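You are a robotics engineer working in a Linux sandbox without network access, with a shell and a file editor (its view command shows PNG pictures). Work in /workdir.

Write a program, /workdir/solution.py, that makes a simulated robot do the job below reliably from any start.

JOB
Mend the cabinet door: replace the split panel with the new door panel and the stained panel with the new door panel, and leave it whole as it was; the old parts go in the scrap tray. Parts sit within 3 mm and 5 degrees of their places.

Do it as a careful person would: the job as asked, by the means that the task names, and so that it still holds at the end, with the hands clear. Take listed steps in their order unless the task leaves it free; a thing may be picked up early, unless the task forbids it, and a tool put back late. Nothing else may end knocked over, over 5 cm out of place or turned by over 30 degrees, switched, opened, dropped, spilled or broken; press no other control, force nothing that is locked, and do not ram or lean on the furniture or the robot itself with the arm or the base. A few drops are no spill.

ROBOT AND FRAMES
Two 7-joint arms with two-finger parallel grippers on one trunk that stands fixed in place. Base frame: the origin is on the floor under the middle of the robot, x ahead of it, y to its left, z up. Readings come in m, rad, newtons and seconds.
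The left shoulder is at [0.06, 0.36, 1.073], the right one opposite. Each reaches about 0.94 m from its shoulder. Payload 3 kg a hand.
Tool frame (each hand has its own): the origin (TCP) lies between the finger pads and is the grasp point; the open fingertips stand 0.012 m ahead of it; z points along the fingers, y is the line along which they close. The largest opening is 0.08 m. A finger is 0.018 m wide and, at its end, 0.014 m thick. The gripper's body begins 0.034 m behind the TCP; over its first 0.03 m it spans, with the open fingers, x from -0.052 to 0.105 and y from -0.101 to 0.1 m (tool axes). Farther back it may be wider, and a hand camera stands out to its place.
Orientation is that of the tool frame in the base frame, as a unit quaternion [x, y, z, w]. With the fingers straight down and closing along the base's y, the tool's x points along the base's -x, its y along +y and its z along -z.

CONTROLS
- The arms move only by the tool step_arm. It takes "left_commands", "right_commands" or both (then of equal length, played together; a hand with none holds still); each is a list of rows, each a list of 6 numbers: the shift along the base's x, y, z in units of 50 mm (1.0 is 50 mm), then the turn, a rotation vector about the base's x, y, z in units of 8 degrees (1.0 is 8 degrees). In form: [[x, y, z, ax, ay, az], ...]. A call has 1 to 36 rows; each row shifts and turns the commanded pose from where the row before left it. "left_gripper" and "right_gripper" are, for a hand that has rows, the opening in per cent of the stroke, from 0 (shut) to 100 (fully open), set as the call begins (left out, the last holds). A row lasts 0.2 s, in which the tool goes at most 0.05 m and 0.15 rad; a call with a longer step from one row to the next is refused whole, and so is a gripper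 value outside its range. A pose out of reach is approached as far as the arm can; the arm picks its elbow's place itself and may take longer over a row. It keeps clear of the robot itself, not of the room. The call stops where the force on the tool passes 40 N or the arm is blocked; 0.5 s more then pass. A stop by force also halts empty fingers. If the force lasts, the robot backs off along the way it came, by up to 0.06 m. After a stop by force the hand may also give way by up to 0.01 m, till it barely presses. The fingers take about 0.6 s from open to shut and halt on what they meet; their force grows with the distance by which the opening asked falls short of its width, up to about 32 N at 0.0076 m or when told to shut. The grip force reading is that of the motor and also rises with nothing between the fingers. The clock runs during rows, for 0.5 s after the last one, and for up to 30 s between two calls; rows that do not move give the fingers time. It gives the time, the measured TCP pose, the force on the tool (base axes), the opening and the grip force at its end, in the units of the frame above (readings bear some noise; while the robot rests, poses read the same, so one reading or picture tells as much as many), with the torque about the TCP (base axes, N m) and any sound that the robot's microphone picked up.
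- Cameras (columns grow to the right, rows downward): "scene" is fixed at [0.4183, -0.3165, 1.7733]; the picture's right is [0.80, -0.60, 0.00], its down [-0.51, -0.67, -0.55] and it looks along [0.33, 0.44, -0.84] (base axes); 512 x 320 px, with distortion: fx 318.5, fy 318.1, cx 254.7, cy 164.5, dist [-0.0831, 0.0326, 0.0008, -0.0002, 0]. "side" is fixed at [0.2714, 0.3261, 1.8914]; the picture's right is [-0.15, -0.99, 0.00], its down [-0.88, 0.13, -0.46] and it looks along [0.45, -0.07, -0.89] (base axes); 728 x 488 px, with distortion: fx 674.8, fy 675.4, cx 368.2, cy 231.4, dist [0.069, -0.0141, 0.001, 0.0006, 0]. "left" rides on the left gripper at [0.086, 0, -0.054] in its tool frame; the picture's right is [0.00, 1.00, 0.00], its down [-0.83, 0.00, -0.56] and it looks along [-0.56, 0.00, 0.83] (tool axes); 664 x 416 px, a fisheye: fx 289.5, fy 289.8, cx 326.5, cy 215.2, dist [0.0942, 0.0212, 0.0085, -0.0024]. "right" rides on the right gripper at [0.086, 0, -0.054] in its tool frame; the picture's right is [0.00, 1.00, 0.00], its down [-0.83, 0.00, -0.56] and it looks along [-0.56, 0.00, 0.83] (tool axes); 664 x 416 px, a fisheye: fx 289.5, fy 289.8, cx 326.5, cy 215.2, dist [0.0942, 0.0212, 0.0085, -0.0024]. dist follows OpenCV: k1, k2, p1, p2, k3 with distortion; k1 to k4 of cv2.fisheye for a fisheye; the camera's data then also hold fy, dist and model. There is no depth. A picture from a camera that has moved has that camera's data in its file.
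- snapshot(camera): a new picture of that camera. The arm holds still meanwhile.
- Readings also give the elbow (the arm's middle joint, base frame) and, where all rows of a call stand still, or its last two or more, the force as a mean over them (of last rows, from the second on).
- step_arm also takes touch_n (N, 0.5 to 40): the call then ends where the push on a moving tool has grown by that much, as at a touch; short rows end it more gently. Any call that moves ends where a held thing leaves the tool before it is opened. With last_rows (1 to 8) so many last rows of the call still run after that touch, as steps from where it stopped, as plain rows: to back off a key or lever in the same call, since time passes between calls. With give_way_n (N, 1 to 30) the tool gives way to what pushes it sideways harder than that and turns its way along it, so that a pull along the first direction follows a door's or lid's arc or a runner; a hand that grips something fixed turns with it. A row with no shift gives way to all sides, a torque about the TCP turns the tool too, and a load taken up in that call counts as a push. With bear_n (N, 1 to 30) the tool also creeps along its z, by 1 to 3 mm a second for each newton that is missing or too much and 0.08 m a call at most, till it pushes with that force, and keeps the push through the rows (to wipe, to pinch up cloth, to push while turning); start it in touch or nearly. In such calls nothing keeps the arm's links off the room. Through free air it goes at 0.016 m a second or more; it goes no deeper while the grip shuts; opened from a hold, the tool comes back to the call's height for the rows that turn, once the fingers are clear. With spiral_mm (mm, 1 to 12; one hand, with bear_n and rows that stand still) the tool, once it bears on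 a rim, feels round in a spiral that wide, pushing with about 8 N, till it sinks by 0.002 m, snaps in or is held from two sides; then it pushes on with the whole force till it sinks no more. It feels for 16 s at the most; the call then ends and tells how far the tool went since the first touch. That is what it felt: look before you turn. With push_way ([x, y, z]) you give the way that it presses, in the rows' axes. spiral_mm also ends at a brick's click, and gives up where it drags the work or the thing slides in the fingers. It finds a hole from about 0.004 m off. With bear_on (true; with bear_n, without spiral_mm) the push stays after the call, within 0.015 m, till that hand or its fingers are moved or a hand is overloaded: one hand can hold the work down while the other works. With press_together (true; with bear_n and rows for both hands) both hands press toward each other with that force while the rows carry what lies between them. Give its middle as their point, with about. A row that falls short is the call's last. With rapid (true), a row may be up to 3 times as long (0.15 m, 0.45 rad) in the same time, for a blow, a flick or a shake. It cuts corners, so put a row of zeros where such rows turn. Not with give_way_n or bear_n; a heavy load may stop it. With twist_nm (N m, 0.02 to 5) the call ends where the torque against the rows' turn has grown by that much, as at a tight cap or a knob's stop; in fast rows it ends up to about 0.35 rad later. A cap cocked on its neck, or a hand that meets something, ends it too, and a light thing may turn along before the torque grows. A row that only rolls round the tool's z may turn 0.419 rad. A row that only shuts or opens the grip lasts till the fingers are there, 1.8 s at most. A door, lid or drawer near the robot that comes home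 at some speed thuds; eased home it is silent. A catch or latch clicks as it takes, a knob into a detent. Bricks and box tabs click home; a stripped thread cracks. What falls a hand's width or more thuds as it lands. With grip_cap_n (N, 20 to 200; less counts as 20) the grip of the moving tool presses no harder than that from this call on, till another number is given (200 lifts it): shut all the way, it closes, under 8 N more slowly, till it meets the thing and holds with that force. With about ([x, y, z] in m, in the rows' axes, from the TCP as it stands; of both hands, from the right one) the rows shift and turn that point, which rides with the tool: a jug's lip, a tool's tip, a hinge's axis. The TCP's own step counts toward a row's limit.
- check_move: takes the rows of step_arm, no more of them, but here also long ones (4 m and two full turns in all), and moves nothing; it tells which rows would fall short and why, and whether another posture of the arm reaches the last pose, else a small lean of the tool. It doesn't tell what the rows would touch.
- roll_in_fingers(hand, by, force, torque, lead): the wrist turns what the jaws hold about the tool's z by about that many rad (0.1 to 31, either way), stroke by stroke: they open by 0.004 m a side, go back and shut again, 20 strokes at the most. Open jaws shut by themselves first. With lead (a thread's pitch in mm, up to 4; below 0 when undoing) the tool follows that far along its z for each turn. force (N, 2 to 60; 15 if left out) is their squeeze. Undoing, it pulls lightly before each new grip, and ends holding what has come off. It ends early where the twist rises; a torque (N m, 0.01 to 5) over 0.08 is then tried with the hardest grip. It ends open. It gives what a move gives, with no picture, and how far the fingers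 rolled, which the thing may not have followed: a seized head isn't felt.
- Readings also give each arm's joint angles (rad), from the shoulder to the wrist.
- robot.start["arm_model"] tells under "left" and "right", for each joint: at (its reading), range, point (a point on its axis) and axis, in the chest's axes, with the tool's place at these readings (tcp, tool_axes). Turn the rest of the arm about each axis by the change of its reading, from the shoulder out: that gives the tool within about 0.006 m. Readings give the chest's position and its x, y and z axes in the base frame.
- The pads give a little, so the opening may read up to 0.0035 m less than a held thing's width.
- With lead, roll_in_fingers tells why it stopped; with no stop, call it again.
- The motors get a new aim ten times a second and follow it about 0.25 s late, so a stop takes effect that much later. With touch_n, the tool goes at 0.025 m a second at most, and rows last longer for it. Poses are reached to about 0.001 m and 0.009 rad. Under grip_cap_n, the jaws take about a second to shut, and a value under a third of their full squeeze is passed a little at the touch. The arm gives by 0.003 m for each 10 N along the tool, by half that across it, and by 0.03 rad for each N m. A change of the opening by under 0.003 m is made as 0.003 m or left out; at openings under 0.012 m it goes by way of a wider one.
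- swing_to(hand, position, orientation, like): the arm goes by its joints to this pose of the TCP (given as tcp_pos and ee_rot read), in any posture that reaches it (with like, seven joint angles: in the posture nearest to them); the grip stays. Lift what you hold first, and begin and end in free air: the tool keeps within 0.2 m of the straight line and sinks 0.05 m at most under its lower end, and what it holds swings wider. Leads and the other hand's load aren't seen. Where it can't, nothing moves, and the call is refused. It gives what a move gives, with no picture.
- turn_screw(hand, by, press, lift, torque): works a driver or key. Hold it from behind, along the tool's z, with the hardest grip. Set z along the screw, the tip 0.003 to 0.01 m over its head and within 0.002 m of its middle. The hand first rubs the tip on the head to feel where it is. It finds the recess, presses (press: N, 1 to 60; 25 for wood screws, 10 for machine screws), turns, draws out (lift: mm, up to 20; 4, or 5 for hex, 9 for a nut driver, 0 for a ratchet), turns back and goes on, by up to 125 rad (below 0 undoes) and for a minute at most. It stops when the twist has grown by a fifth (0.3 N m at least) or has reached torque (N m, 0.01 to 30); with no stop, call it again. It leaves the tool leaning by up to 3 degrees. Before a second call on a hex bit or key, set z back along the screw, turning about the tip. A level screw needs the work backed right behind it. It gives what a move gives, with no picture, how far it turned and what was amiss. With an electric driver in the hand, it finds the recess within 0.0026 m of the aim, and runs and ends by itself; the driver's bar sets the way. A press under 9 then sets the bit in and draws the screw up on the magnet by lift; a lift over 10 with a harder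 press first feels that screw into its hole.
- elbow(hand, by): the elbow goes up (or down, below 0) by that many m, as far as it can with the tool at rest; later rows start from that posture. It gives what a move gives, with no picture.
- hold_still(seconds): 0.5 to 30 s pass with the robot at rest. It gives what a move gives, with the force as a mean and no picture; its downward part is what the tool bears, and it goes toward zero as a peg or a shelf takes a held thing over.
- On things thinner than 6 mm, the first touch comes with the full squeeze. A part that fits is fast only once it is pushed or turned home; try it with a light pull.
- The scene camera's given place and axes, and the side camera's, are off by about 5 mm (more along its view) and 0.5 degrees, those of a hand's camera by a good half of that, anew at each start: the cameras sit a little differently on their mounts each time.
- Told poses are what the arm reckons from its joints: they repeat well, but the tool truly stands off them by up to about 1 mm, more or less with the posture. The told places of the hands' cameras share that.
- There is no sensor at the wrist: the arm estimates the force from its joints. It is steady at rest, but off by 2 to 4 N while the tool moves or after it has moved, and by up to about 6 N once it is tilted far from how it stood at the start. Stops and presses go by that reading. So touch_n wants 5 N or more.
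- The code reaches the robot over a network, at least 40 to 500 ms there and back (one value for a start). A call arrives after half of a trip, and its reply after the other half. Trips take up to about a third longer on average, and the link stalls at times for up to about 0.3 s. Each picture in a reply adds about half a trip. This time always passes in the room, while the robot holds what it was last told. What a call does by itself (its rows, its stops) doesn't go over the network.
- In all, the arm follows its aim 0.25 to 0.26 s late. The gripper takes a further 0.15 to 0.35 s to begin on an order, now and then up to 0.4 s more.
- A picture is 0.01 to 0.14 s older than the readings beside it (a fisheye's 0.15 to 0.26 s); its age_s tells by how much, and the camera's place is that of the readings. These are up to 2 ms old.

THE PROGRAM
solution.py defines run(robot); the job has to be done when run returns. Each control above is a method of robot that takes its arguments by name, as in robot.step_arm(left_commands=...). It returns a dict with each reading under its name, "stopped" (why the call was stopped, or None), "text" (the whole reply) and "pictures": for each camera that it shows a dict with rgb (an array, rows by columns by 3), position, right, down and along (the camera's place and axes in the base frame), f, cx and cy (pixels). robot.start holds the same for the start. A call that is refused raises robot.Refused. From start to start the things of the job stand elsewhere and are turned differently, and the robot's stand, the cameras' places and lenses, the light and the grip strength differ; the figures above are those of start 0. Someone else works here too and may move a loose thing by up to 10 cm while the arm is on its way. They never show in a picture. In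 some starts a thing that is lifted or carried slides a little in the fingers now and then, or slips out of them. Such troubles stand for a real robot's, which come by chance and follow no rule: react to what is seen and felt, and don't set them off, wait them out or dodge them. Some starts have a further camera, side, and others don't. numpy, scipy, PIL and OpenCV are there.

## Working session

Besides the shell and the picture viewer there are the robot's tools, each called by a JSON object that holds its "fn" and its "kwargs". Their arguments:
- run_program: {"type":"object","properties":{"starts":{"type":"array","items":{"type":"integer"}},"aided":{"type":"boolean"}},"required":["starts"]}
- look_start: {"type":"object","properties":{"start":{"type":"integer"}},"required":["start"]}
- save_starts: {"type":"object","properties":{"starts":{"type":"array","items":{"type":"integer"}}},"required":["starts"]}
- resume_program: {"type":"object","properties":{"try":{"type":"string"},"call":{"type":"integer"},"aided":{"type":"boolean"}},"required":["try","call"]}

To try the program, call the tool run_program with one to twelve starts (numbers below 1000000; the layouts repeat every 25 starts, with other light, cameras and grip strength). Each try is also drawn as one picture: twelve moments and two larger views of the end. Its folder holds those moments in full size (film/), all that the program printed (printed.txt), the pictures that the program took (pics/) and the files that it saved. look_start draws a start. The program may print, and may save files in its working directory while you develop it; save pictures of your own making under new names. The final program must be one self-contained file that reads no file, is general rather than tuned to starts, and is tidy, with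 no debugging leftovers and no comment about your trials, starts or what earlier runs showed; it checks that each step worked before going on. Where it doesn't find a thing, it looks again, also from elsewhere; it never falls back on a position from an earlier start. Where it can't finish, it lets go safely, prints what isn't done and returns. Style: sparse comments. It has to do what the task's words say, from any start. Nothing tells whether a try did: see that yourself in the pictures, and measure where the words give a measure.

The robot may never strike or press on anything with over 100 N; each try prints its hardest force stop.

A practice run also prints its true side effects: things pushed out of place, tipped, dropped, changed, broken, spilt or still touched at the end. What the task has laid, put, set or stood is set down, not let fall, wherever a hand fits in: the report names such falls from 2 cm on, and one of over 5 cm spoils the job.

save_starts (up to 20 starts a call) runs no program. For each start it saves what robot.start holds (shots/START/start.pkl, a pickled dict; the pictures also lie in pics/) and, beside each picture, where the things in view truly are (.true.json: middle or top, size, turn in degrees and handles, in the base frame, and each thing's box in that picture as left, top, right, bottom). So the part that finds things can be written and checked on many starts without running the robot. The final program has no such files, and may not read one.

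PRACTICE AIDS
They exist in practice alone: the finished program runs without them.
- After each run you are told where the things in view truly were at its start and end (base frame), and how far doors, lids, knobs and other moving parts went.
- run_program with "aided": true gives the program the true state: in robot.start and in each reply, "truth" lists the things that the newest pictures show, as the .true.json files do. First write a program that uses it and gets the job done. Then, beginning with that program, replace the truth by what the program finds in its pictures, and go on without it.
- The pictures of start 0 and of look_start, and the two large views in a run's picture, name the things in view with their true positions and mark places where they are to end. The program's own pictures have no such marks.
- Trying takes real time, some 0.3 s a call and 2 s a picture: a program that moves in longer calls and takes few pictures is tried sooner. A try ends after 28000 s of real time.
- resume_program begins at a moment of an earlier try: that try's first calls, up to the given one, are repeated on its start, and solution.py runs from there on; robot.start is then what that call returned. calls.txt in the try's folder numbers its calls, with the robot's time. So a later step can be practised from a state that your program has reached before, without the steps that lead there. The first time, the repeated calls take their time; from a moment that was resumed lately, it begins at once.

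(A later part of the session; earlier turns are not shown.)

```bash
cd /workdir && cat src/d_scene.py
```

```text
# ---------------------------------------------------------------- the bench as seen

ALONG = turn("z", -90) @ DOWN
MOUNT_SPREAD = (3, 3, 4, 0.4, 0.4, 0.4)


def share(tally):
    matched, seen = np.sum(tally, 0)
    return matched / (seen + 10)


def best_fit(thing, poses, fitter, enough=1.0):
    """Fit a thing from each of some poses, and leave it where the fit scored best. Gives that score."""
    best = 0, thing.pose
    for tried, thing.pose in enumerate(poses, 1):
        best = max(best, (fitter(), thing.pose), key=lambda found: found[0])
        if best[0] > enough - 0.002 * tried:
            break
    score, thing.pose = best
    return score


class Scene:
    """What stands on the bench, kept up to date from pictures, and the moves among it."""

    def __init__(self, robot):
        self.cell = Cell(robot)
        self.arm, self.eye = self.cell.left, self.cell.right
        self.door = np.eye(4)
        self.frame = Thing(FRAME, np.eye(4))
        self.rail = Thing(RAIL, RAIL_SEAT, self.frame)
        self.pegs = [Thing(PEG, seat, self.frame) for seat in PEG_SEATS]
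        self.panels = [Thing(PANEL, seat, self.frame) for seat in PANEL_SEATS]
        self.jig = Thing(JIG, np.eye(4), self.frame)
        self.things = [self.frame, self.jig, self.rail, *self.pegs, *self.panels]
        self.tray, self.stand = Thing(TRAY, np.eye(4)), Thing(STAND, np.eye(4))
        self.spares = [Thing(PANEL, seat, self.stand) for seat in STAND_SEATS]
        self.held, self.held_gap, self.blocked = None, 0, []
        self.clutter = self.brink = np.zeros((0, 3))

    @property
    def bench(self):
        return level(self.door) @ shift(z=TABLE_Z)

    def without(self, *things):
        return [t for t in self.things if t not in things]

    # Moving

    def room_at(self, tool, gap, ignore=()):
        """The gap between the scene and the hand at a pose."""
        return room(self.arm.body(tool, gap), self.without(self.held, *ignore) + [Thing(BENCH, self.bench)])

    def room_for(self, part, pose):
        return room([Thing(part.solids, pose)], self.without(part))

    def clear_height(self, part, pose, margin=0.02):
        """How far a part has to rise from a pose to be clear of everything."""
        return next((z for z in np.arange(margin, 0.25, 0.005) if self.room_for(part, raised(pose, z)) > margin), 0.25)

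    def porch(self, *ends):
        """A low pose close to the door, for a load on its way between the door's top and the bench in front."""
        part, (low, high) = self.held, sorted(ends, key=lambda T: T[2, 3])
        (x, y, _), (over, _, _) = (carry(inv(self.bench) @ T, part.local[:3, 3]) for T in (low, high))
        if x > -0.06 or abs(y) > 0.2 or abs(over) > 0.02:
            return []
        way = (shift(*-0.035 * self.bench[:3, 0]) @ raised(high, -z) for z in np.arange(0, high[2, 3] - low[2, 3], 0.01))
        return list(takewhile(lambda T: self.room_at(T, self.arm.gap) > 0.016
                              and self.room_for(part, raised(T, -0.02) @ part.local) > 0.011, way))[-1:]

    def go(self, goal, opening=None):
        """Take the hand and its load to a goal, by the lowest way that is clear."""
        for pose in self.porch(self.arm.aim, goal) if self.held else []:
            self.go(pose)
        arm, start = self.arm, self.arm.aim

        def spare(tool):
            hand = self.room_at(tool, max(arm.gap, opening or 0))
            return min(hand, self.room_for(self.held, tool @ self.held.local) - 0.01) if self.held else hand

        def clear(first, last, ends):
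            poses = arm.route(first, [last])
            between = (blend(a, b, k) for a, b in zip(poses, poses[1:])
                       for k in np.linspace(0, 1, int(np.dot(apart(a, b), (70, 0.15))) + 2))
            return all(spare(T) > min([0.015] + [gap - 0.002 + 0.2 * apart(T, end)[0] for gap, end in ends]) for T in between)

        path = [goal]
        if not clear(start, goal, [(spare(T), T) for T in (start, goal)]):
            for z in np.arange(max(start[2, 3], goal[2, 3]), max(start[2, 3], goal[2, 3], 1.12) + 0.001, 0.015):
                path = [raised(start, z - start[2, 3]), raised(goal, z - goal[2, 3]), goal]
                if clear(*path[:2], []):
                    break
            if any(self.room_at(blend(path[1], goal, k), opening or arm.gap) < -0.002 for k in np.linspace(0, 1, 12)):
                raise Miss("the hand has no clear way down")
        arrived = arm.travel(*path, opening=opening)
        if not arrived:
            arm.back_off()
        self.check_grip()
        if not arrived:
            raise Miss("the arm did not get where it was sent")

    def realign(self, goal, opening=None):
        """Go to a goal unless the hand is about there."""
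        distance, angle = apart(self.arm.aim, goal)
        if distance > 0.012 or angle > 10:
            self.go(goal, opening)

    def work_with(self, arm):
        if arm is not self.arm:
            self.go(self.arm.park, 0.08)
            self.arm, self.eye = arm, self.arm

    def check_grip(self):
        part = self.held
        if part and self.arm.gap < 0.003:
            self.lose(part)
            raise Miss("a part slipped out of the fingers")
        if part and part.solids is PANEL and self.arm.gap < 0.008 < self.held_gap:
            part.local = shift(z=0.025) @ part.local  # It has slid till it hangs by its thin rim.
            self.held_gap = self.arm.gap

    def lose(self, part):
        part.rest_on(None)
        self.held, self.things = None, self.without(part)

    # Seeing

    def door_pairs(self, views):
        return [(v, t) for v in views for t in [self.frame] + [self.rail] * (self.rail.base is self.frame)]

    def look(self):
        """A picture from the working hand, with the door's pose refreshed from it."""
        view = self.arm.look()
        self.frame.pose = self.door
        fit(self.door_pairs([view]), {self.frame: (0.8, 0.8, 0.4, 0, 0.1, 0.1)}, self.things, (4, 3, 2))
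        return view

    def look_at_front(self, y=0.0, distance=0.12):
        self.go(self.door @ shift(-distance, y, 0.16) @ turn("y", -30) @ DOWN, 0.08)
        return self.look()

    def find_door(self):
        spots = mesh((0.55, 0.91, 25), (-0.1, 0.65, 51), (0.78, 0.9, 9))
        for x, y, yaw in (0.55, 0.3, 0), (0.45, 0.15, 0), (0.45, 0.45, 0), (0.5, 0.3, -25):
            if self.arm.swing(shift(x, y, 1.08) @ turn("z", yaw) @ DOWN):
                view = self.arm.look()
                for self.frame.pose in search([view], [], DOOR_PATTERN, spots, turns(range(-30, 31, 10)), (15, 15, 15, 0, 0, 10)):
                    tally = fit(self.door_pairs([view]), {self.frame: (15, 15, 15, 0, 0, 3)}, self.things, (16, 12, 8, 5, 3, 2))
                    if share(tally) > 0.55:
                        return view
        raise Trouble("the door was not found")

    def calibrate(self):
        """Fit the door and the cameras' mounts to views from several sides."""
        arm, eye = self.arm, self.eye
        eye.swing(eye.park)
        views = [self.find_door()]
        for place in (shift(-0.12, 0, 0.16) @ turn("y", -30) @ DOWN, shift(-0.05, -0.08, 0.17) @ turn("z", 70) @ DOWN,
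                      shift(0, 0, 0.17) @ ALONG, shift(-0.05, 0.08, 0.17) @ turn("z", -70) @ DOWN, None):
            pairs = self.door_pairs(views) + [(views[0], finger) for finger in views[0].hands[:2]]
            tally = fit(pairs, {self.frame: (8, 8, 8, 0, 0, 2), arm.mount: MOUNT_SPREAD}, self.things, (14, 10, 6, 4, 3, 2))
            self.door = self.frame.pose
            if place is not None:
                self.go(self.door @ place)
                views.append(arm.look())
        note('calib', round(share(tally), 2))
        if share(tally) < 0.6:
            raise Miss("the door does not look as it should")
        views.append(eye.look())
        fit([(views[-1], t) for t in [self.frame, self.rail] + views[-1].hands[:2]], {eye.mount: MOUNT_SPREAD},
            self.things, (16, 12, 8, 5, 3, 2))
        return views

    def riders(self, thing):
        return [thing] + [t for t in self.spares if t.base is thing]

    def match(self, thing, views, spread=(8, 8, 0.5, 0, 0, 6)):
        """Fit a thing from where it is thought to be (spread in base axes); how well its outline bears that out."""
        base, foot, riders = thing.base, Thing([], shift(*thing.pose[:3, 3])), self.riders(thing)
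        thing.rest_on(foot)
        tally = fit([(v, t) for v in views for t in riders], {foot: spread}, self.without(*riders) + riders, (12, 8, 5, 3, 2, 2))
        thing.rest_on(base)
        return share(tally)

    def berths(self, part):
        """Poses that a dropped part may have fallen into, where its colour alone does not give it away."""
        door = self.frame.pose
        if part.solids is PEG:
            return [door @ PEG_SEATS[self.pegs.index(part)] @ shift(-out) for out in (0, 0.005, 0.01, 0.015)]
        if part.solids is RAIL:
            return [raised(door @ RAIL_SEAT, z) for z in (0, 0.02, 0.04)]
        poses = [raised(door @ seat, z) for seat, z in product(PANEL_SEATS, (0, 0.05, 0.1))]
        poses += [self.stand.pose @ seat @ shift(y=y) for seat, y in product(STAND_SEATS, (-0.015, 0, 0.015))]
        if part in self.panels:
            poses += [self.tray.pose @ shift(x, y, 0.014) @ turn("z", yaw) @ turn("y", 90)
                      for x, y, yaw in product((-0.024, 0, 0.024), (-0.048, -0.024, 0, 0.024, 0.048), range(0, 180, 30))]
        return [pose for pose in poses if room([Thing(PANEL, pose)], [t for t in self.without(part) if t.solids is PANEL
                                                                      and t.base is not self.tray]) > 0]

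    def locate(self, thing, views):
        """Search the views for a thing. False leaves its pose as it was."""
        before, others = thing.pose, self.without(*self.riders(thing))
        pattern, rotations, spread, twists = next(how for solids, *how in SEARCHES if solids is thing.solids)
        step, floor, tumbles = spread[0] / 1000, self.bench[2, 3], spread[2] > 0
        spots = lattice(np.arange(0.52, 0.94, step), np.arange(-0.25, 0.85, step),
                        floor + (np.arange(0.006, 0.21, step) if tumbles else 0))
        if thing.solids is PEG:
            drops = cast(np.array([0, 0, 1000]), unit(spots - [0, 0, 1000]), [t for t in others if t.solids in (JIG, TRAY, STAND)])[0]
            spots[:, 2] = np.maximum(floor, 1000 - drops) + PEG_REST
        if thing.solids is PANEL:
            spots = spots[(spots[:, 2] < floor + 0.065) | (gaps(others, spots) < 0.05)]
        bench = Thing(BENCH, self.bench)
        guesses = [pose @ twist for pose in search(views, others + [bench], pattern, spots, rotations, spread, floor) for twist in twists]
        guesses += self.berths(thing) if thing not in (self.tray, self.stand) else []

        def fitter():
            score = self.match(thing, views, (8, 8, 8, 8, 8, 8) if tumbles else (8, 8, 0.5, 0, 0, 6))
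            if thing in self.panels and max(marking(view, thing) for view in views) < 2 * MARKED:
                score *= 0.82
            mistaken = any(apart(t.pose, thing.pose)[0] < 0.01 for t in others if t.solids is thing.solids)
            return 0 if mistaken or tumbles and room([thing], [self.jig, bench]) < -0.005 else score

        score = best_fit(thing, guesses, fitter)
        note('locate', thing.solids[0].colour, len(views), round(score, 2), mm(thing.pose))
        found = score > (0.66 if tumbles else 0.55)
        if not found:
            thing.pose = before
        return found

    def hunt(self, thing):
        """Look for a thing from one place after another, beginning where it was last seen."""
        last = np.clip(carry(inv(self.bench), thing.pose[:3, 3])[1], -0.25, 0.3)
        self.things, views = self.without(*self.riders(thing)), []
        for x, y, yaw in [(-0.1, last, 0), (-0.08, last - 0.1, 70), (-0.05, last + 0.05, -80), (0.05, 0.8 * last, -90),
                          (-0.1, 0.28, 0), (0.03, 0.3, -90), (-0.1, 0, 0), (0.03, -0.12, -90), (-0.1, -0.28, 0)]:
            self.go(self.bench @ shift(x, y, 0.3) @ turn("z", yaw) @ DOWN, None if self.held else 0.08)
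            views.append(self.look())
            if (len(views) > 2 or thing.solids not in (RAIL, PANEL)) and self.locate(thing, views):
                self.things += self.riders(thing)
                return self.map_clutter(views)
        raise Trouble("a part is nowhere to be seen")

    def map_clutter(self, views):
        """Note where the bench ends, and where something unknown stands on it."""
        across = np.arange(-0.8, 0.8, 0.015)
        spots = carry(self.bench, lattice(np.arange(BENCH_EDGE + 0.02, 0.4, 0.015), across, 0)).reshape(-1, len(across), 3)
        exposed, bare = np.zeros((2, *spots.shape[:2]), bool)
        for view in views:
            pixels = view.project(spots)
            u, v = np.moveaxis(np.clip(pixels.round(), 0, view.size - 1).astype(int), -1, 0)
            exposed |= view.covers(pixels) & np.isinf(minimum_filter(view.backdrop(self.things)[0], 7)[v // 3, u // 3])
            bare |= view.covers(pixels) & (view.map("bench")[v, u] > 0.3)
        beyond = bare.sum(0) < 0.25 * exposed.sum(0)
        self.brink = np.r_[spots[:, beyond].reshape(-1, 3), carry(self.bench, lattice(BENCH_EDGE, across, 0))]
        self.clutter = np.concatenate([spots[exposed & ~bare & ~beyond] + [0, 0, z] for z in (0.006, 0.04, 0.08)])

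    def find(self, thing):
        if thing not in self.things:
            self.hunt(thing)

    def approach(self, thing, hover):
        """Go to hover(), a pose and an opening that depend on the thing, till a picture from there confirms the thing."""
        for _ in range(4):
            before = thing.pose
            self.go(*hover())
            view = self.look()
            score = 1 if thing is self.frame else self.match(thing, [view])
            distance, angle = apart(before, thing.pose)
            note('match', thing.solids[0].colour, round(score, 2), round(distance * 1000, 1), round(angle, 1))
            if score < 0.58:
                self.hunt(thing)
            elif distance < 0.008 and angle < 9:
                self.realign(*hover())
                return view
        raise Miss("a part does not stay where it was seen")

    def survey(self, attempt):
        """Find the door, the stand and the tray."""
        self.things = self.without(self.tray, *self.riders(self.stand))
        views = self.calibrate()
        self.go(self.bench @ shift(-0.05, 0.29, 0.29) @ DOWN)
        above_stand = self.look()
        for thing, seen_in, side in (self.stand, [views[0], above_stand], 0.3), (self.tray, [views[0], views[3], views[-1]], -0.35):
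            thing.pose = self.bench @ shift(y=side)
            if self.locate(thing, seen_in):
                self.things += self.riders(thing)
            self.find(thing)

    def gauge(self, views):
        """Measure how the held part sits in the fingers; how well the last view bears that out."""
        part, start, tool = self.held, self.held.pose, self.arm.pose
        if part.solids is PEG:
            spread, guesses = (3, 0.4, 3, 0, 6, 0.7), lattice(0, (0, 0.003), (0, -12, 12))
        else:
            pinched = abs(part.local[1, :3]) > 0.7
            spread = np.r_[np.where(pinched, 0.3, 6), np.where(pinched, 5, 0.4)]
            guesses = lattice(np.linspace(-0.056, 0.056, 9), (0, 0.01, -0.01, 0.02), (0, -8, 8, -20, 20, -35, 35))
        poses = [tool @ shift(aside, 0, out) @ turn("y", tip) @ inv(tool) @ start
                 for aside, out, tip in sorted(guesses, key=lambda g: np.dot(abs(g), (1, 0.5, 0.001)))]
        score = best_fit(part, poses, lambda: share(fit([(v, part) for v in views], {part: spread}, self.things, (7, 5, 3, 2, 2))[-1:]), 0.75)
        note('gauge', round(score, 2), mm(inv(start) @ part.pose))
        if score < 0.4:
            part.pose = start
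        return score >= 0.4

    def inspect(self, attempt):
        """Measure the held part against the door, with the other hand's camera in front. True if it was made out."""
        _, along, height = carry(inv(self.door), self.held.pose[:3, 3])
        y, yaw = (-0.28, 50) if on_its_side(self.arm.pose) else (-0.12 if along > -0.05 else along - 0.17, 25)
        place = shift(-0.18, y - 0.03 * (attempt % 2), height + 0.115) @ turn("z", yaw) @ turn("y", -35) @ DOWN
        self.eye.travel(level(self.door) @ place)
        views = [self.look(), self.eye.look()]
        self.eye.travel(self.eye.park)
        self.arm.update()
        self.check_grip()
        self.arm.pose = views[0].tool
        fit([(views[1], t) for t in [self.frame] + views[1].hands[:2]], {self.eye.mount: (1.5, 1.5, 1.5, 0.3, 0.3, 0.3)}, self.things)
        return self.gauge(views)
```

```bash
cd /workdir && cat src/e_hand.py; cat src/c_arm.py
```

```text
# ---------------------------------------------------------------- handling

FINGERTIP = 0.0135
SPARE = 0.022
PEG_GRIP = shift(-0.0125, 0, 0.003) @ DOWN


def grips_from_top(solids, width, depths, offsets, tilts, tip=0):
    """Grips on the faces of an upright part, as (tool pose, width), the deepest and straightest first."""
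    def cost(choice):
        depth, offset, tilt, yaw = choice
        return -250 * depth + 50 * abs(offset) + abs(tilt - 0.1) / 15 + yaw / 400

    part = Thing(solids, turn("x", tip))
    grips = [turn("z", yaw) @ shift(0, offset, part.points()[:, 2].max() - depth) @ turn("x", tilt) @ ALONG
             for depth, offset, tilt, yaw in sorted(product(depths, offsets, tilts, (0, 180)), key=cost)]
    return [(inv(part.pose) @ grip, width) for grip in grips if room([Thing(PALM, grip)], [part]) > 0.0015]


def peg_grip(yaw, tilt):
    """A grip on a lying peg. A slanting one squares the peg up as the fingers shut."""
    slant, tip = abs(np.sin(np.radians(yaw))), np.radians(tilt)
    x, width = (-0.0125, 0.0148) if slant < 0.1 else (-0.009, 0.023) if slant < 0.9 else (0.0005, 0.04)
    return shift(x, 0, FINGERTIP * np.cos(tip) + 0.009 * abs(np.sin(tip)) - PEG_REST) @ turn("z", yaw) @ turn("y", tilt) @ DOWN, width


PEG_GRIPS = [peg_grip(yaw, tilt) for tilt in (0, -30, 30, -45, 45) for yaw in (0, 180, 90, -90, 30, -30, 150, -150, 50, -50, 130, -130)]
EDGE_GRIPS = [(turn("z", 180) @ shift(-0.0055, offset) @ turn("z", 15) @ turn("y", -90) @ ALONG, 0.041) for offset in (0, -0.015, 0.015)]
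RAIL_GRIPS = grips_from_top(RAIL, 0.021, (0.025, 0.018, 0.012), (0, 0.03, -0.03, 0.075, -0.075), (0, 20)) + EDGE_GRIPS
PANEL_GRIPS = grips_from_top(PANEL, 0.012, (0.027, 0.023, 0.018, 0.012), (0, 0.012, -0.012, 0.02, -0.02), (0, 12, 20, -12))
CROSS_GRIPS = [grip for tip in (90, -90) for grip in grips_from_top(PANEL, 0.012, (0.025, 0.018), (0, 0.025, -0.025), (0,), tip)]


class Handler(Scene):
    """Picking parts up and putting them down."""

    def suits(self, tool, gap, ignore=(), stretch=0.71, margin=0.001):
        return all(self.arm.reaches(T, stretch) and self.room_at(T, gap, ignore) > margin
                   for T in (tool, tool @ shift(z=-0.02), tool @ shift(z=-0.05)))

    def facings(self, part, seat, grip, width, margin=0.001, ways=(0, 180)):
        """The ways round in which a grip lets the hand take a part to its seat."""
        seat = raised(self.door @ seat, 0.04 * (width > 0.03))  # Under a rail's edge a finger needs room.
        return [T for T in turns(ways) if self.suits(seat @ T @ grip, width + SPARE, [part], margin=margin)]

    def choose(self, part, seat=None):
        """The best grip, width and opening, if any, that suit the part where it lies, and at its seat if one is given."""
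        if part.solids is PEG:
            if part.base is self.frame:
                return PEG_GRIP, 0.0145, 0.0145 + SPARE
            grips = PEG_GRIPS
        else:
            grips = RAIL_GRIPS if part.solids is RAIL else PANEL_GRIPS + CROSS_GRIPS
            twins = turns((0, 180), "x", (0, 180) if part.solids is PANEL else (0,))
            part.pose = max((part.pose @ twin for twin in twins), key=lambda T: 4 * T[2, 2] - 2 * T[0, 2] + T[0, 0] + T[2, 0])
        limits = (0.69, 0.004), (0.708, 0.004), (0.708, 0.002)
        for again, spare, way, (stretch, margin), (grip, width) in product((False, True), (SPARE, 0.008), (0, 180), limits, grips):
            if (again == any(grip is other for other in self.blocked) and self.suits(part.pose @ grip, width + spare, [part], stretch, 0.002)
                    and (seat is None or self.facings(part, seat, grip, width, margin, [way]))):
                return grip, width, width + spare
        return None

    def take(self, part, grip, width):
        """Count a part as held if the shut fingers stand as far apart as it is wide."""
        if abs(self.arm.gap - width) < 0.003:
            part.base, part.local, self.held, self.held_gap = self.arm, inv(grip), part, self.arm.gap
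            self.blocked = []
        return self.held is part

    def grasp(self, part, seat=None):
        def plan():
            choice = self.choose(part, seat)
            if not choice:
                raise Miss("a part lies where the fingers cannot take it")
            return choice

        def hover():
            grip, _, opening = plan()
            return part.pose @ grip @ shift(z=-0.065), opening

        arm = self.arm
        self.find(part)
        view = self.approach(part.base or part, hover)
        if part.base is self.stand and share(fit([(view, part)], {part: (0.7, 5, 0.5, 0, 0.7, 0.7)}, self.things)) < 0.35:
            self.lose(part)
            raise Miss("a new panel is not in the stand")
        if part.base is self.frame and part.solids is PEG:
            self.standing_out(part, view)
        self.realign(*hover())
        grip, width, opening = plan()
        tool = part.pose @ grip
        note('grip', mm(grip @ inv(ALONG)), width, round(opening, 3))
        arm.travel(tool @ shift(z=-0.04), pace=0.01, opening=opening)
        if arm.move(tool, pace=0.004, touch_n=9):
            arm.grip(0)
            if self.take(part, grip, width):
                return
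            if arm.gap < 0.003:
                self.lose(part)
        else:
            self.blocked.append(grip)
        arm.grip(opening)
        arm.travel(tool @ shift(z=-0.065), pace=0.01)
        raise Miss("the fingers missed the part")

    def pick(self, part, seat=None):
        """Have a part in the hand, clear of everything."""
        if self.held is not part:
            self.grasp(part, seat)
            if not self.shove(raised(part.pose, self.clear_height(part, part.pose)), pace=0.006):
                raise Miss("a part caught as it was lifted")

    def shove(self, *goals, **options):
        """Move the held part through some poses. True if nothing stopped it."""
        done = self.arm.move(*[goal @ inv(self.held.local) for goal in goals], **options)
        self.check_grip()
        return done

    def bring(self, goal):
        local = self.held.local
        self.go(goal @ inv(local))
        if self.held.local is not local:
            self.go(goal @ inv(self.held.local))

    def let_go(self, base=None):
        self.held.rest_on(base)
        self.held = None
        self.arm.grip(self.arm.gap + SPARE)
        self.arm.travel(self.arm.aim @ shift(z=-0.06), pace=0.01)

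    def resting_places(self, part):
        if part.solids is PANEL:
            return [self.stand.pose @ seat @ T for T in turns((0, 180)) for seat in STAND_SEATS]
        if part.solids is RAIL:
            stance = shift(z=0.021) if self.arm.gap < 0.03 else shift(z=0.0105) @ turn("y", -90)
            return [self.bench @ shift(-0.123, y) @ T @ stance for T in turns((0, 180)) for y in (0, -0.03, 0.03, -0.06, 0.06, -0.09, 0.09)]
        side = SIDES[self.pegs.index(part)]
        spots = [(-0.097, 0.225), (-0.115, 0.225), (-0.097, 0.26)] + list(product((-0.08, -0.122), (0.16, 0.12, 0.08, 0.05, 0.2)))
        places = [self.bench @ shift(x, side * y, PEG_REST) for x, y in spots]
        return sorted(places, key=lambda place: -min(self.room_at(place @ PEG_GRIPS[0][0] @ shift(z=-0.008), 0.037), 0.0095))

    def set_down(self):
        """Put the held part on the first of its resting places that is free."""
        part, arm = self.held, self.arm

        def tool_at(place):
            tool = place @ inv(part.local)
            return raised(tool, max(0, self.bench[2, 3] + FINGERTIP - tool[2, 3]))

        for place in self.resting_places(part):
            if self.room_for(part, place) < (0.0005 if part.solids is PANEL else 0.004) or not self.suits(tool_at(place), arm.gap + SPARE):
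                continue
            above = raised(place, max(self.clear_height(part, place), 0.035))
            self.bring(above)
            if part.solids is not PANEL:
                self.gauge([self.look()])
            tool = tool_at(place)
            if arm.move(above @ inv(part.local), raised(tool, 0.01), pace=0.005, touch_n=8):
                arm.move(tool, pace=0.002, touch_n=7)
            self.check_grip()
            if arm.pose[2, 3] > tool[2, 3] + 0.004:
                self.shove(above, pace=0.005)
                continue
            self.let_go()
            part.pose = place
            score = self.match(part, [self.look()])
            note('match set', round(score, 2), mm(inv(place) @ part.pose))
            if score < 0.5:
                self.hunt(part)
            return
        raise Trouble("there is no free place to put a part down")

    def standing_out(self, peg, view):
        """How far a peg in the door stands out of its seat."""
        seat = PEG_SEATS[self.pegs.index(peg)]
        score = best_fit(peg, self.berths(peg), lambda: share(fit([(view, peg)], {peg: (3, 0, 0, 0, 0, 0)}, self.things)))
        note('peg out', round(score, 2), mm(inv(seat) @ peg.local)[0])
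        if score < 0.3:
            self.lose(peg)
            raise Miss("a peg is not in its hole")
        return seat[0, 3] - peg.local[0, 3]

    def stand_down(self):
        """Put down whatever is held, and take the hand away."""
        arm = self.arm
        with suppress(Trouble):
            if self.held:
                self.set_down()
        with suppress(Trouble):
            if self.held:
                arm.move(raised(arm.aim, self.bench[2, 3] - arm.aim[2, 3]), pace=0.004, touch_n=6)
                self.let_go()
            arm.travel(raised(arm.aim, max(0, 1.08 - arm.aim[2, 3])), pace=0.02)


# ---------------------------------------------------------------- arms

UNTWISTED = [0, -0.3, 0, 2.3, 0, 1.1, 0]


def on_its_side(tool):
    return abs(tool[2, 1]) > 0.9


def hanging(tool):
    """The pose from which a hand comes on to its side by a plain pitch, which bends the wrist the right way."""
    return shift(*tool[:3, 3]) @ turn("y", 90 * on_its_side(tool)) @ shift(*-tool[:3, 3]) @ tool


class Arm:
    def __init__(self, cell, name, side):
        self.cell, self.name, self.side = cell, name, side
        self.update()
        self.aim = self.pose
        self.mount, self.gain = Thing([], np.eye(4)), None
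        self.shoulder = np.array([0.06, side * 0.36, 1.073])
        self.park = shift(0.36, side * 0.26, 1.12) @ turn("z", -side * 20) @ turn("y", -20) @ DOWN

    def update(self):
        position, quaternion, gap, force = (np.array(self.cell.reply[f"{self.name}_{key}"], float)
                                            for key in ("tcp_pos", "ee_rot", "finger_gap", "contact_force"))
        self.pose, self.gap, self.force = shift(*position), float(gap), force
        self.pose[:3, :3] = Rotation.from_quat(quaternion).as_matrix()

    def posture(self, tool):
        """How far the wrist is from the shoulder, and the last joint's angle, at a tool pose."""
        x, y, z = carry(inv(hanging(tool)), self.shoulder)
        return np.hypot(np.hypot(x, y) - 0.088, z + 0.207), (self.side * np.degrees(np.arctan2(y, x)) + 225) % 360 - 225

    def body(self, tool, gap):
        """The hand and the wrist at a tool pose."""
        wrist = tool @ shift(z=-0.207) @ turn("z", self.side * self.posture(tool)[1]) @ turn("x", 180)
        return hand_things(tool, gap) + [Thing(WRIST, wrist)]

    def reaches(self, tool, stretch=0.7):
        distance, angle = self.posture(tool)
        return distance < stretch and -195 < angle < 108 and hanging(tool)[2, 2] < 0.1

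    def route(self, start, goals):
        """The poses from start on, with long turns split so that the wrist keeps off its stop."""
        poses = [start]
        for goal in goals:
            last = poses[-1]
            swing = self.side * (self.posture(goal)[1] - self.posture(last)[1])
            pitched = on_its_side(last) != on_its_side(goal)
            if pitched and on_its_side(last):
                poses.append(hanging(last))
            if abs(swing) > 120:
                poses.append(blend(hanging(last) @ turn("z", -swing / 2), hanging(goal) @ turn("z", swing / 2), 0.5))
            if pitched and on_its_side(goal):
                poses.append(hanging(goal))
            poses.append(goal)
        return poses

    def rows(self, start, goal, pace):
        way = goal[:3, 3] - start[:3, 3]
        spin = Rotation.from_matrix(goal[:3, :3] @ start[:3, :3].T).as_rotvec()
        need = max(np.linalg.norm(way) / pace, np.linalg.norm(spin) / 0.13, 1e-6)
        shares = np.ones(int(np.ceil(need - 1e-9)))
        if pace > 0.01 and need > 1.5:
            shares = np.r_[0.4, np.ones(int(np.ceil(need - 0.6))), 0.4]
        return np.outer(shares / shares.sum(), np.r_[way / 0.05, np.degrees(spin) / 8])

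    def move(self, *goals, pace=0.04, opening=None, wait=0, **options):
        """Go through the goals at pace m a row. True if nothing stopped the arm."""
        poses = self.route(self.aim, goals)
        rows = np.concatenate([self.rows(a, b, pace) for a, b in zip(poses, poses[1:])] + [np.zeros((wait, 6))])
        if opening is not None:
            options[f"{self.name}_gripper"] = float(np.clip(opening / 0.08 * 100, 0, 100))
        for part in np.array_split(rows, (len(rows) + 35) // 36):
            reply = self.cell.call("step_arm", **{f"{self.name}_commands": part.tolist()}, **options)
            self.update()
            if reply["stopped"]:
                self.aim = self.pose
                return False
        self.aim = poses[-1]
        return True

    def travel(self, *goals, **options):
        """A move through free air. True if it arrived."""
        for _ in range(3):
            if not self.move(*goals, wait=1, **options):
                return False
            distance, angle = apart(self.pose, self.aim)
            if np.linalg.norm(self.force) > 12:
                return False
            if distance < 0.0015 and angle < 0.6:
                self.aim = blend(self.aim, self.pose, 0.5)
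                return True
            self.aim, goals = self.pose, goals[-1:]
        return distance < 0.004 and angle < 2

    def swing(self, goal):
        """Go to a goal high over the bench by the joints, so that the arm arrives untwisted."""
        with suppress(Trouble):
            self.cell.call("swing_to", hand=self.name, position=goal[:3, 3].tolist(), like=UNTWISTED,
                           orientation=Rotation.from_matrix(goal[:3, :3]).as_quat().tolist())
            self.update()
            self.aim = self.pose
        return self.travel(goal, opening=0.08)

    def back_off(self):
        """Leave a place where the arm was held up, and unbend a wrist that has gone over backwards."""
        backwards = self.cell.reply[f"{self.name}_joint angles"][5] < -0.5
        self.move(raised(self.aim, 0.03), pace=0.01)
        if backwards:
            ahead, facing = shift(0.55, self.shoulder[1], 1.04), shift(*-self.pose[:3, 3]) @ level(self.pose @ DOWN) @ DOWN
            for goal in shift(0.54 - self.pose[0, 3], 0, 0.03) @ self.pose, ahead @ turn("y", -45) @ facing, ahead @ facing:
                self.aim = self.pose
                self.move(goal, pace=0.02)

    def heard(self, sound):
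        return any(sound in line for line in self.cell.reply["text"].splitlines() if line.startswith("heard"))

    def grip(self, opening):
        self.move(opening=opening, wait=4)
        return self.gap

    def look(self):
        picture = self.cell.call("snapshot", camera=self.name)["pictures"][self.name]
        other = self.cell.right if self is self.cell.left else self.cell.left
        view = View(picture, self.mount, self.gap, hand_things(other.pose, other.gap), self.gain)
        self.pose = view.tool
        if self.gain is None:
            self.gain = view.gain
        return view


class Cell:
    def __init__(self, robot):
        self.robot, self.reply = robot, robot.start
        self.left, self.right = Arm(self, "left", 1), Arm(self, "right", -1)

    def call(self, control, **arguments):
        try:
            self.reply = {**self.reply, **getattr(self.robot, control)(**arguments)}
        except self.robot.Refused as refusal:
            raise Trouble(f"the robot refused a call ({refusal})")
        return self.reply
```

```bash
cd /workdir && cat /tmp/paths.py; python3 /tmp/paths.py 065_start91 2>&1 | head -90; cat off.py
```

```text
import sys,re
for run in sys.argv[1:]:
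    print(run)
    on=False
    for l in open(f'/workdir/runs/{run}/log.txt'):
        m=re.match(r'#(\d+) (\d+)s (\S+) l (\[[^]]*\]).* g (\S+)',l)
        if m and 'travel' in m[3] and 'go' in m[3] and .003<float(m[5])<.025: print(' ',m[1],m[2],re.sub(r':\d+','',m[3]),m[4],m[5])
065_start91
  25 49 travel<go<bring [0.6184, 0.4093, 0.8101] 0.014
  38 75 travel<go<bring [0.6007, 0.0644, 0.7858] 0.014
  51 99 travel<go<go [0.6756, 0.2897, 0.9314] 0.0211
  52 103 travel<go<bring [0.5874, 0.29, 0.7908] 0.0211
  69 142 travel<go<go [0.6745, 0.3709, 0.9234] 0.012
  70 147 travel<go<approach [0.636, 0.355, 1.0437] 0.012
  71 151 travel<go<approach [0.6002, 0.3398, 0.8845] 0.012
  75 160 travel<go<carry_low [0.5998, 0.0604, 0.8856] 0.012
  76 163 travel<go<approach [0.7135, -0.026, 0.8833] 0.012
  93 210 travel<go<bring [0.7106, 0.3902, 1.0508] 0.0114
  118 280 travel<go<go [0.6745, 0.2886, 0.888] 0.012
  119 282 travel<go<approach [0.5999, 0.288, 0.8833] 0.012
  123 290 travel<go<carry_low [0.6, 0.0385, 0.8835] 0.012
  124 292 travel<go<approach [0.7494, -0.085, 0.8941] 0.012
  140 328 travel<go<bring [0.7092, 0.2898, 1.0074] 0.012
  159 378 travel<go<go [0.6754, 0.2901, 0.9291] 0.0211
  160 379 travel<go<bring [0.7103, 0.2901, 0.9793] 0.0211
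  181 428 travel<go<bring [0.6508, 0.4492, 0.9158] 0.0135
  203 472 travel<go<bring [0.6511, 0.1307, 0.9172] 0.0135
"offline helpers: load the src parts, rebuild Views from logs, overlay"
import pickle, numpy as np, cv2, os
import tools
from tools import save, grid
def lib(*parts):
    g={}
    src=''.join(open('/workdir/src/'+p).read() for p in parts)
    open('/tmp/lib_src.py','w').write(src)
    exec(compile(src,'/tmp/lib_src.py','exec'),g); return g
def log(run):
    out=[]
    with open(f'/workdir/runs/{run}/log.pkl','rb') as f:
        while True:
            try: out.append(pickle.load(f))
            except EOFError: return out
class Fake:
    def __init__(s,start): s.start=start
def views(G,run,L=None,use_mounts=False):
    L=L or log(run); cell=G['Cell'](Fake(L[0])); V=[]
    for i,e in enumerate(L):
        if e['control']=='snapshot':
            cell.reply=e; arm=getattr(cell,e['args']['camera']); other=cell.right if arm is cell.left else cell.left; cell.left.update(); cell.right.update(); v=G["View"](e["pictures"][arm.name],arm.mount,arm.gap,G["hand_things"](other.pose,other.gap)); v.n=i+1; v.arm=arm.name; v.tcp=arm.pose; v.gap=arm.gap; v.where=e['where']; v.truth=e.get('truth')
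            if use_mounts: v.mount=G['Thing']([],e['mounts'][arm.name=='right'])
            V.append(v)
    return cell,V
def true_scene(G,s):
    T=tools.truth(s%25); sh,turn=G['shift'],G['turn']; Th=G['Thing']
    g=lambda n:[t for t in T if t['name']==n]
    D=sh(0.71,g('door rail')[0]['centre'][1],0.842)
    return D,T
def overlay(G,v,things,scene=(),z=2,crop=None,flip=True,gam=0.8,borders=0):
    im=np.ascontiguousarray((255*np.clip(v.picture['rgb']/255.,0,1)**gam).astype(np.uint8))
    x0,y0,x1,y1=crop or (0,0,im.shape[1],im.shape[0])
    x0,y0=max(int(x0),0),max(int(y0),0); x1,y1=int(x1),int(y1)
    im=np.pad(im,((0,600),(0,600),(0,0)))[y0:y1,x0:x1]
    im=cv2.resize(im,None,fx=z,fy=z,interpolation=cv2.INTER_CUBIC)
    cols=[(255,255,0),(0,255,255),(255,0,255),(0,0,255),(255,128,0),(0,255,0)]
    for k,t in enumerate(things):
        p,n=v.outline(t,list(scene))
        if not len(p): continue
        at=v.project(G['carry'](t.pose,p))
        for q in at: cv2.circle(im,tuple(int(round(c*16)) for c in ((q-[x0,y0]+.5)*z-.5)),16,cols[k%6],-1,cv2.LINE_AA,4)
        if borders:
            o,f=v.borders(at,n,t.solids[0].colour,borders)
            for q in (at+o[:,None]*n)[f]: cv2.circle(im,tuple(int(round(c*16)) for c in ((q-[x0,y0]+.5)*z-.5)),12,(255,0,0),-1,cv2.LINE_AA,4)
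    return np.ascontiguousarray(im[::-1,::-1]) if flip else im
def truth_things(G,s):
    T=tools.truth(s%25); sh,turn,Th=G['shift'],G['turn'],G['Thing']
    g=lambda n:[t for t in T if t['name']==n]
    D=sh(0.71,g('door rail')[0]['centre'][1],0.842)
    new=[t for t in g('door panel') if t['centre'][2]<0.82]
    c=np.mean([t['centre'] for t in new],0)
    S=sh(c[0],c[1],0.74)@turn('z',new[0]['yaw']+90)
    t=g('scrap tray inside')[0]; Y=sh(t['top'][0],t['top'][1],0.74)@turn('z',t['yaw']+90)
    W=dict(frame=Th(G['FRAME'],D),jig=Th(G['JIG'],D),rail=Th(G['RAIL'],D@G['RAIL_SEAT']),stand=Th(G['STAND'],S),tray=Th(G['TRAY'],Y))
    for i,p in enumerate(G['PANEL_SEATS']): W['p%d'%i]=Th(G['PANEL'],D@p)
    for i,p in enumerate(G['PEG_SEATS']): W['g%d'%i]=Th(G['PEG'],D@p)
    for i,p in enumerate(G['STAND_SEATS']): W['n%d'%i]=Th(G['PANEL'],S@p)
    return W
def zoom(G,v,P,things,scene=(),r=66,size=450,borders=0):
    c=np.clip(v.project(np.asarray(P,float)).round(),r,[664-r,416-r])
    im=overlay(G,v,things,scene,z=size/(2*r),crop=(c[0]-r,c[1]-r,c[0]+r,c[1]+r),borders=borders)[:size,:size]
    return np.pad(im,((0,size-im.shape[0]),(0,size-im.shape[1]),(0,0)))
ALL=('a_geom.py','b_vision.py','c_arm.py','dbg.py','d_scene.py','e_hand.py','e2_fallen.py','f_job.py')
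def job(s,G=None):
    G=G or lib(*ALL); G['note']=lambda *a: None
    J=G['Job'](Fake(tools.start(s%25))); W=truth_things(G,s)
    J.door=J.frame.pose=W['frame'].pose; J.tray.pose=W['tray'].pose; J.stand.pose=W['stand'].pose
    J.things+=[J.tray,J.stand]+J.spares
    return G,J
class Stop(Exception): pass
class Replay:
    "feeds the logged replies back, whatever is asked; stops at call `upto` or when the kind of call differs"
    class Refused(Exception): pass
    def __init__(s,run,upto=10**6):
        s.L=log(run); s.n=0; s.upto=upto; s.start=tools.start(int(run.split('start')[1])%25)
    def _next(s,c):
        if s.n>=min(len(s.L),s.upto): raise Stop(s.n)
        if s.L[s.n]['control']!=c:
            if c=='step_arm': return s.L[s.n-1]
            s.n+=1; return s._next(c)
        s.n+=1; return s.L[s.n-1]
    def step_arm(s,**a): return s._next('step_arm')
    def snapshot(s,**a): return s._next('snapshot')
    def swing_to(s,**a): return s._next('swing_to') if s.L[s.n]['control']=='swing_to' else s.L[s.n]
def replay(run,upto=10**6,hooks={},own=True,notes=None):
    "own: use the run's own solution.py. hooks: {method: f(G,J,R,orig,*args)}"
    if own:
        G={}; src=open(f'/workdir/runs/{run}/solution.py').read(); exec(compile(src,f'/workdir/runs/{run}/solution.py','exec'),G)
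    else: G=lib(*ALL)
    if '_call' in G: G['Cell'].call=G['_call']
    R=Replay(run,upto); G['note']=(lambda *a: print('#%d'%R.n,*a)) if notes else (lambda *a: None)
    J=G['Job'](R)
    for k,f in hooks.items():
        setattr(J,k,(lambda f,o: lambda *a,**kw: f(G,J,R,o,*a,**kw))(f,getattr(J,k)))
    try: J.mend()
    except (Stop,G['Trouble']) as e: print('replay ended',repr(e))
    return G,J,R
def state(run,call):
    "the program's belief right after the given call (just before the next one), as a literal"
    G,J,R=replay(run,upto=call)
    A=[J.frame,J.rail,*J.pegs,*J.panels,J.tray,J.stand,*J.spares]
    ix=lambda b: None if b is None else 'arm' if b is J.arm else [i for i,t in enumerate(A) if t is b][0]
    return dict(things=[(t.local.tolist(),ix(t.base)) for t in A],known=[t in J.things for t in A],gap=J.held_gap,door=J.door.tolist(),held=ix(J.held),
                mounts=[a.mount.pose.tolist() for a in (J.arm,J.eye)])
def job_at(run,call,G=None):
    "a Job of the present code with the belief that an earlier run had at a call"
    S=state(run,call); G=G or lib(*ALL); G['note']=lambda *a: print(*a)
    L=log(run); J=G['Job'](Fake({**L[0],**[e for e in L[:call] if e['control']!='snapshot'][-1]}))
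    A=[J.frame,J.rail,*J.pegs,*J.panels,J.tray,J.stand,*J.spares]
    get=lambda i: None if i is None else J.arm if i=='arm' else A[i]
    for t,(l,b) in zip(A,S['things']): t.local,t.base=np.array(l),get(b)
    J.door=np.array(S['door']); J.held=get(S['held']); J.things=[J.things[1]]+[t for t,k in zip(A,S['known']) if k]; J.held_gap=S['gap']
    for a,m in zip((J.arm,J.eye),S['mounts']): a.mount.pose=np.array(m)
    return G,J
def plan_map(G,J,ways=()):
    im=np.zeros((400,900,3),np.uint8); px=lambda q:(int((1.1-q[1])*550),int((1.15-q[0])*550))
    for q in np.r_[J.clutter,J.brink]: cv2.circle(im,px(q),2,(255,255,255) if q[2]>.76 else (80,80,255),-1)
    for th,col in [(t,(255,160,0)) for t in J.things]+[(t,(0,255,0)) for t in ways]:
        for so in th.solids: cv2.polylines(im,[cv2.convexHull(np.array([px(q) for q in G['carry'](th.pose,so.corners)]))],True,col,1)
    return im
def replay_exp(run,upto=10**6,own=True,notes=True):
    "replay an exp.py run; returns (G, J)"
    src=open(f'/workdir/runs/{run}/solution.py').read(); G={}
    if own: exec(compile(src,f'/workdir/runs/{run}/solution.py','exec'),G)
    else: G=lib(*ALL); exec(src[src.index('\nSTATE = '):],G)
    G['Cell'].call=G['_call']; R=Replay(run,upto); R.start={**R.start,**R.L[0]}
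    G['note']=(lambda *a: print('#%d'%R.n,*a)) if notes else (lambda *a: None)
    got=[]; body=G['body']; G['body']=lambda J:(got.append(J),body(J))
    try: G['run'](R)
    except (Stop,G['Trouble']) as e: print('replay ended',repr(e))
    return G,got[0]
def hunt_views(G,J,run,which=None):
    "the hunt's views of a run, for a Job J that holds the belief"
    L=log(run); out=[]; last=None
    for i,e in enumerate(L):
        if e['control']!='snapshot': last=e
        elif any(w.startswith('hunt') for w in e['where']):
            J.cell.reply={**J.cell.reply,**last}; J.cell.left.update(); J.cell.right.update()
            arm=getattr(J.cell,e['args']['camera']); other=J.cell.right if arm is J.cell.left else J.cell.left
            out.append(G['View'](e['pictures'][arm.name],arm.mount,arm.gap,G['hand_things'](other.pose,other.gap)))
    return out
```

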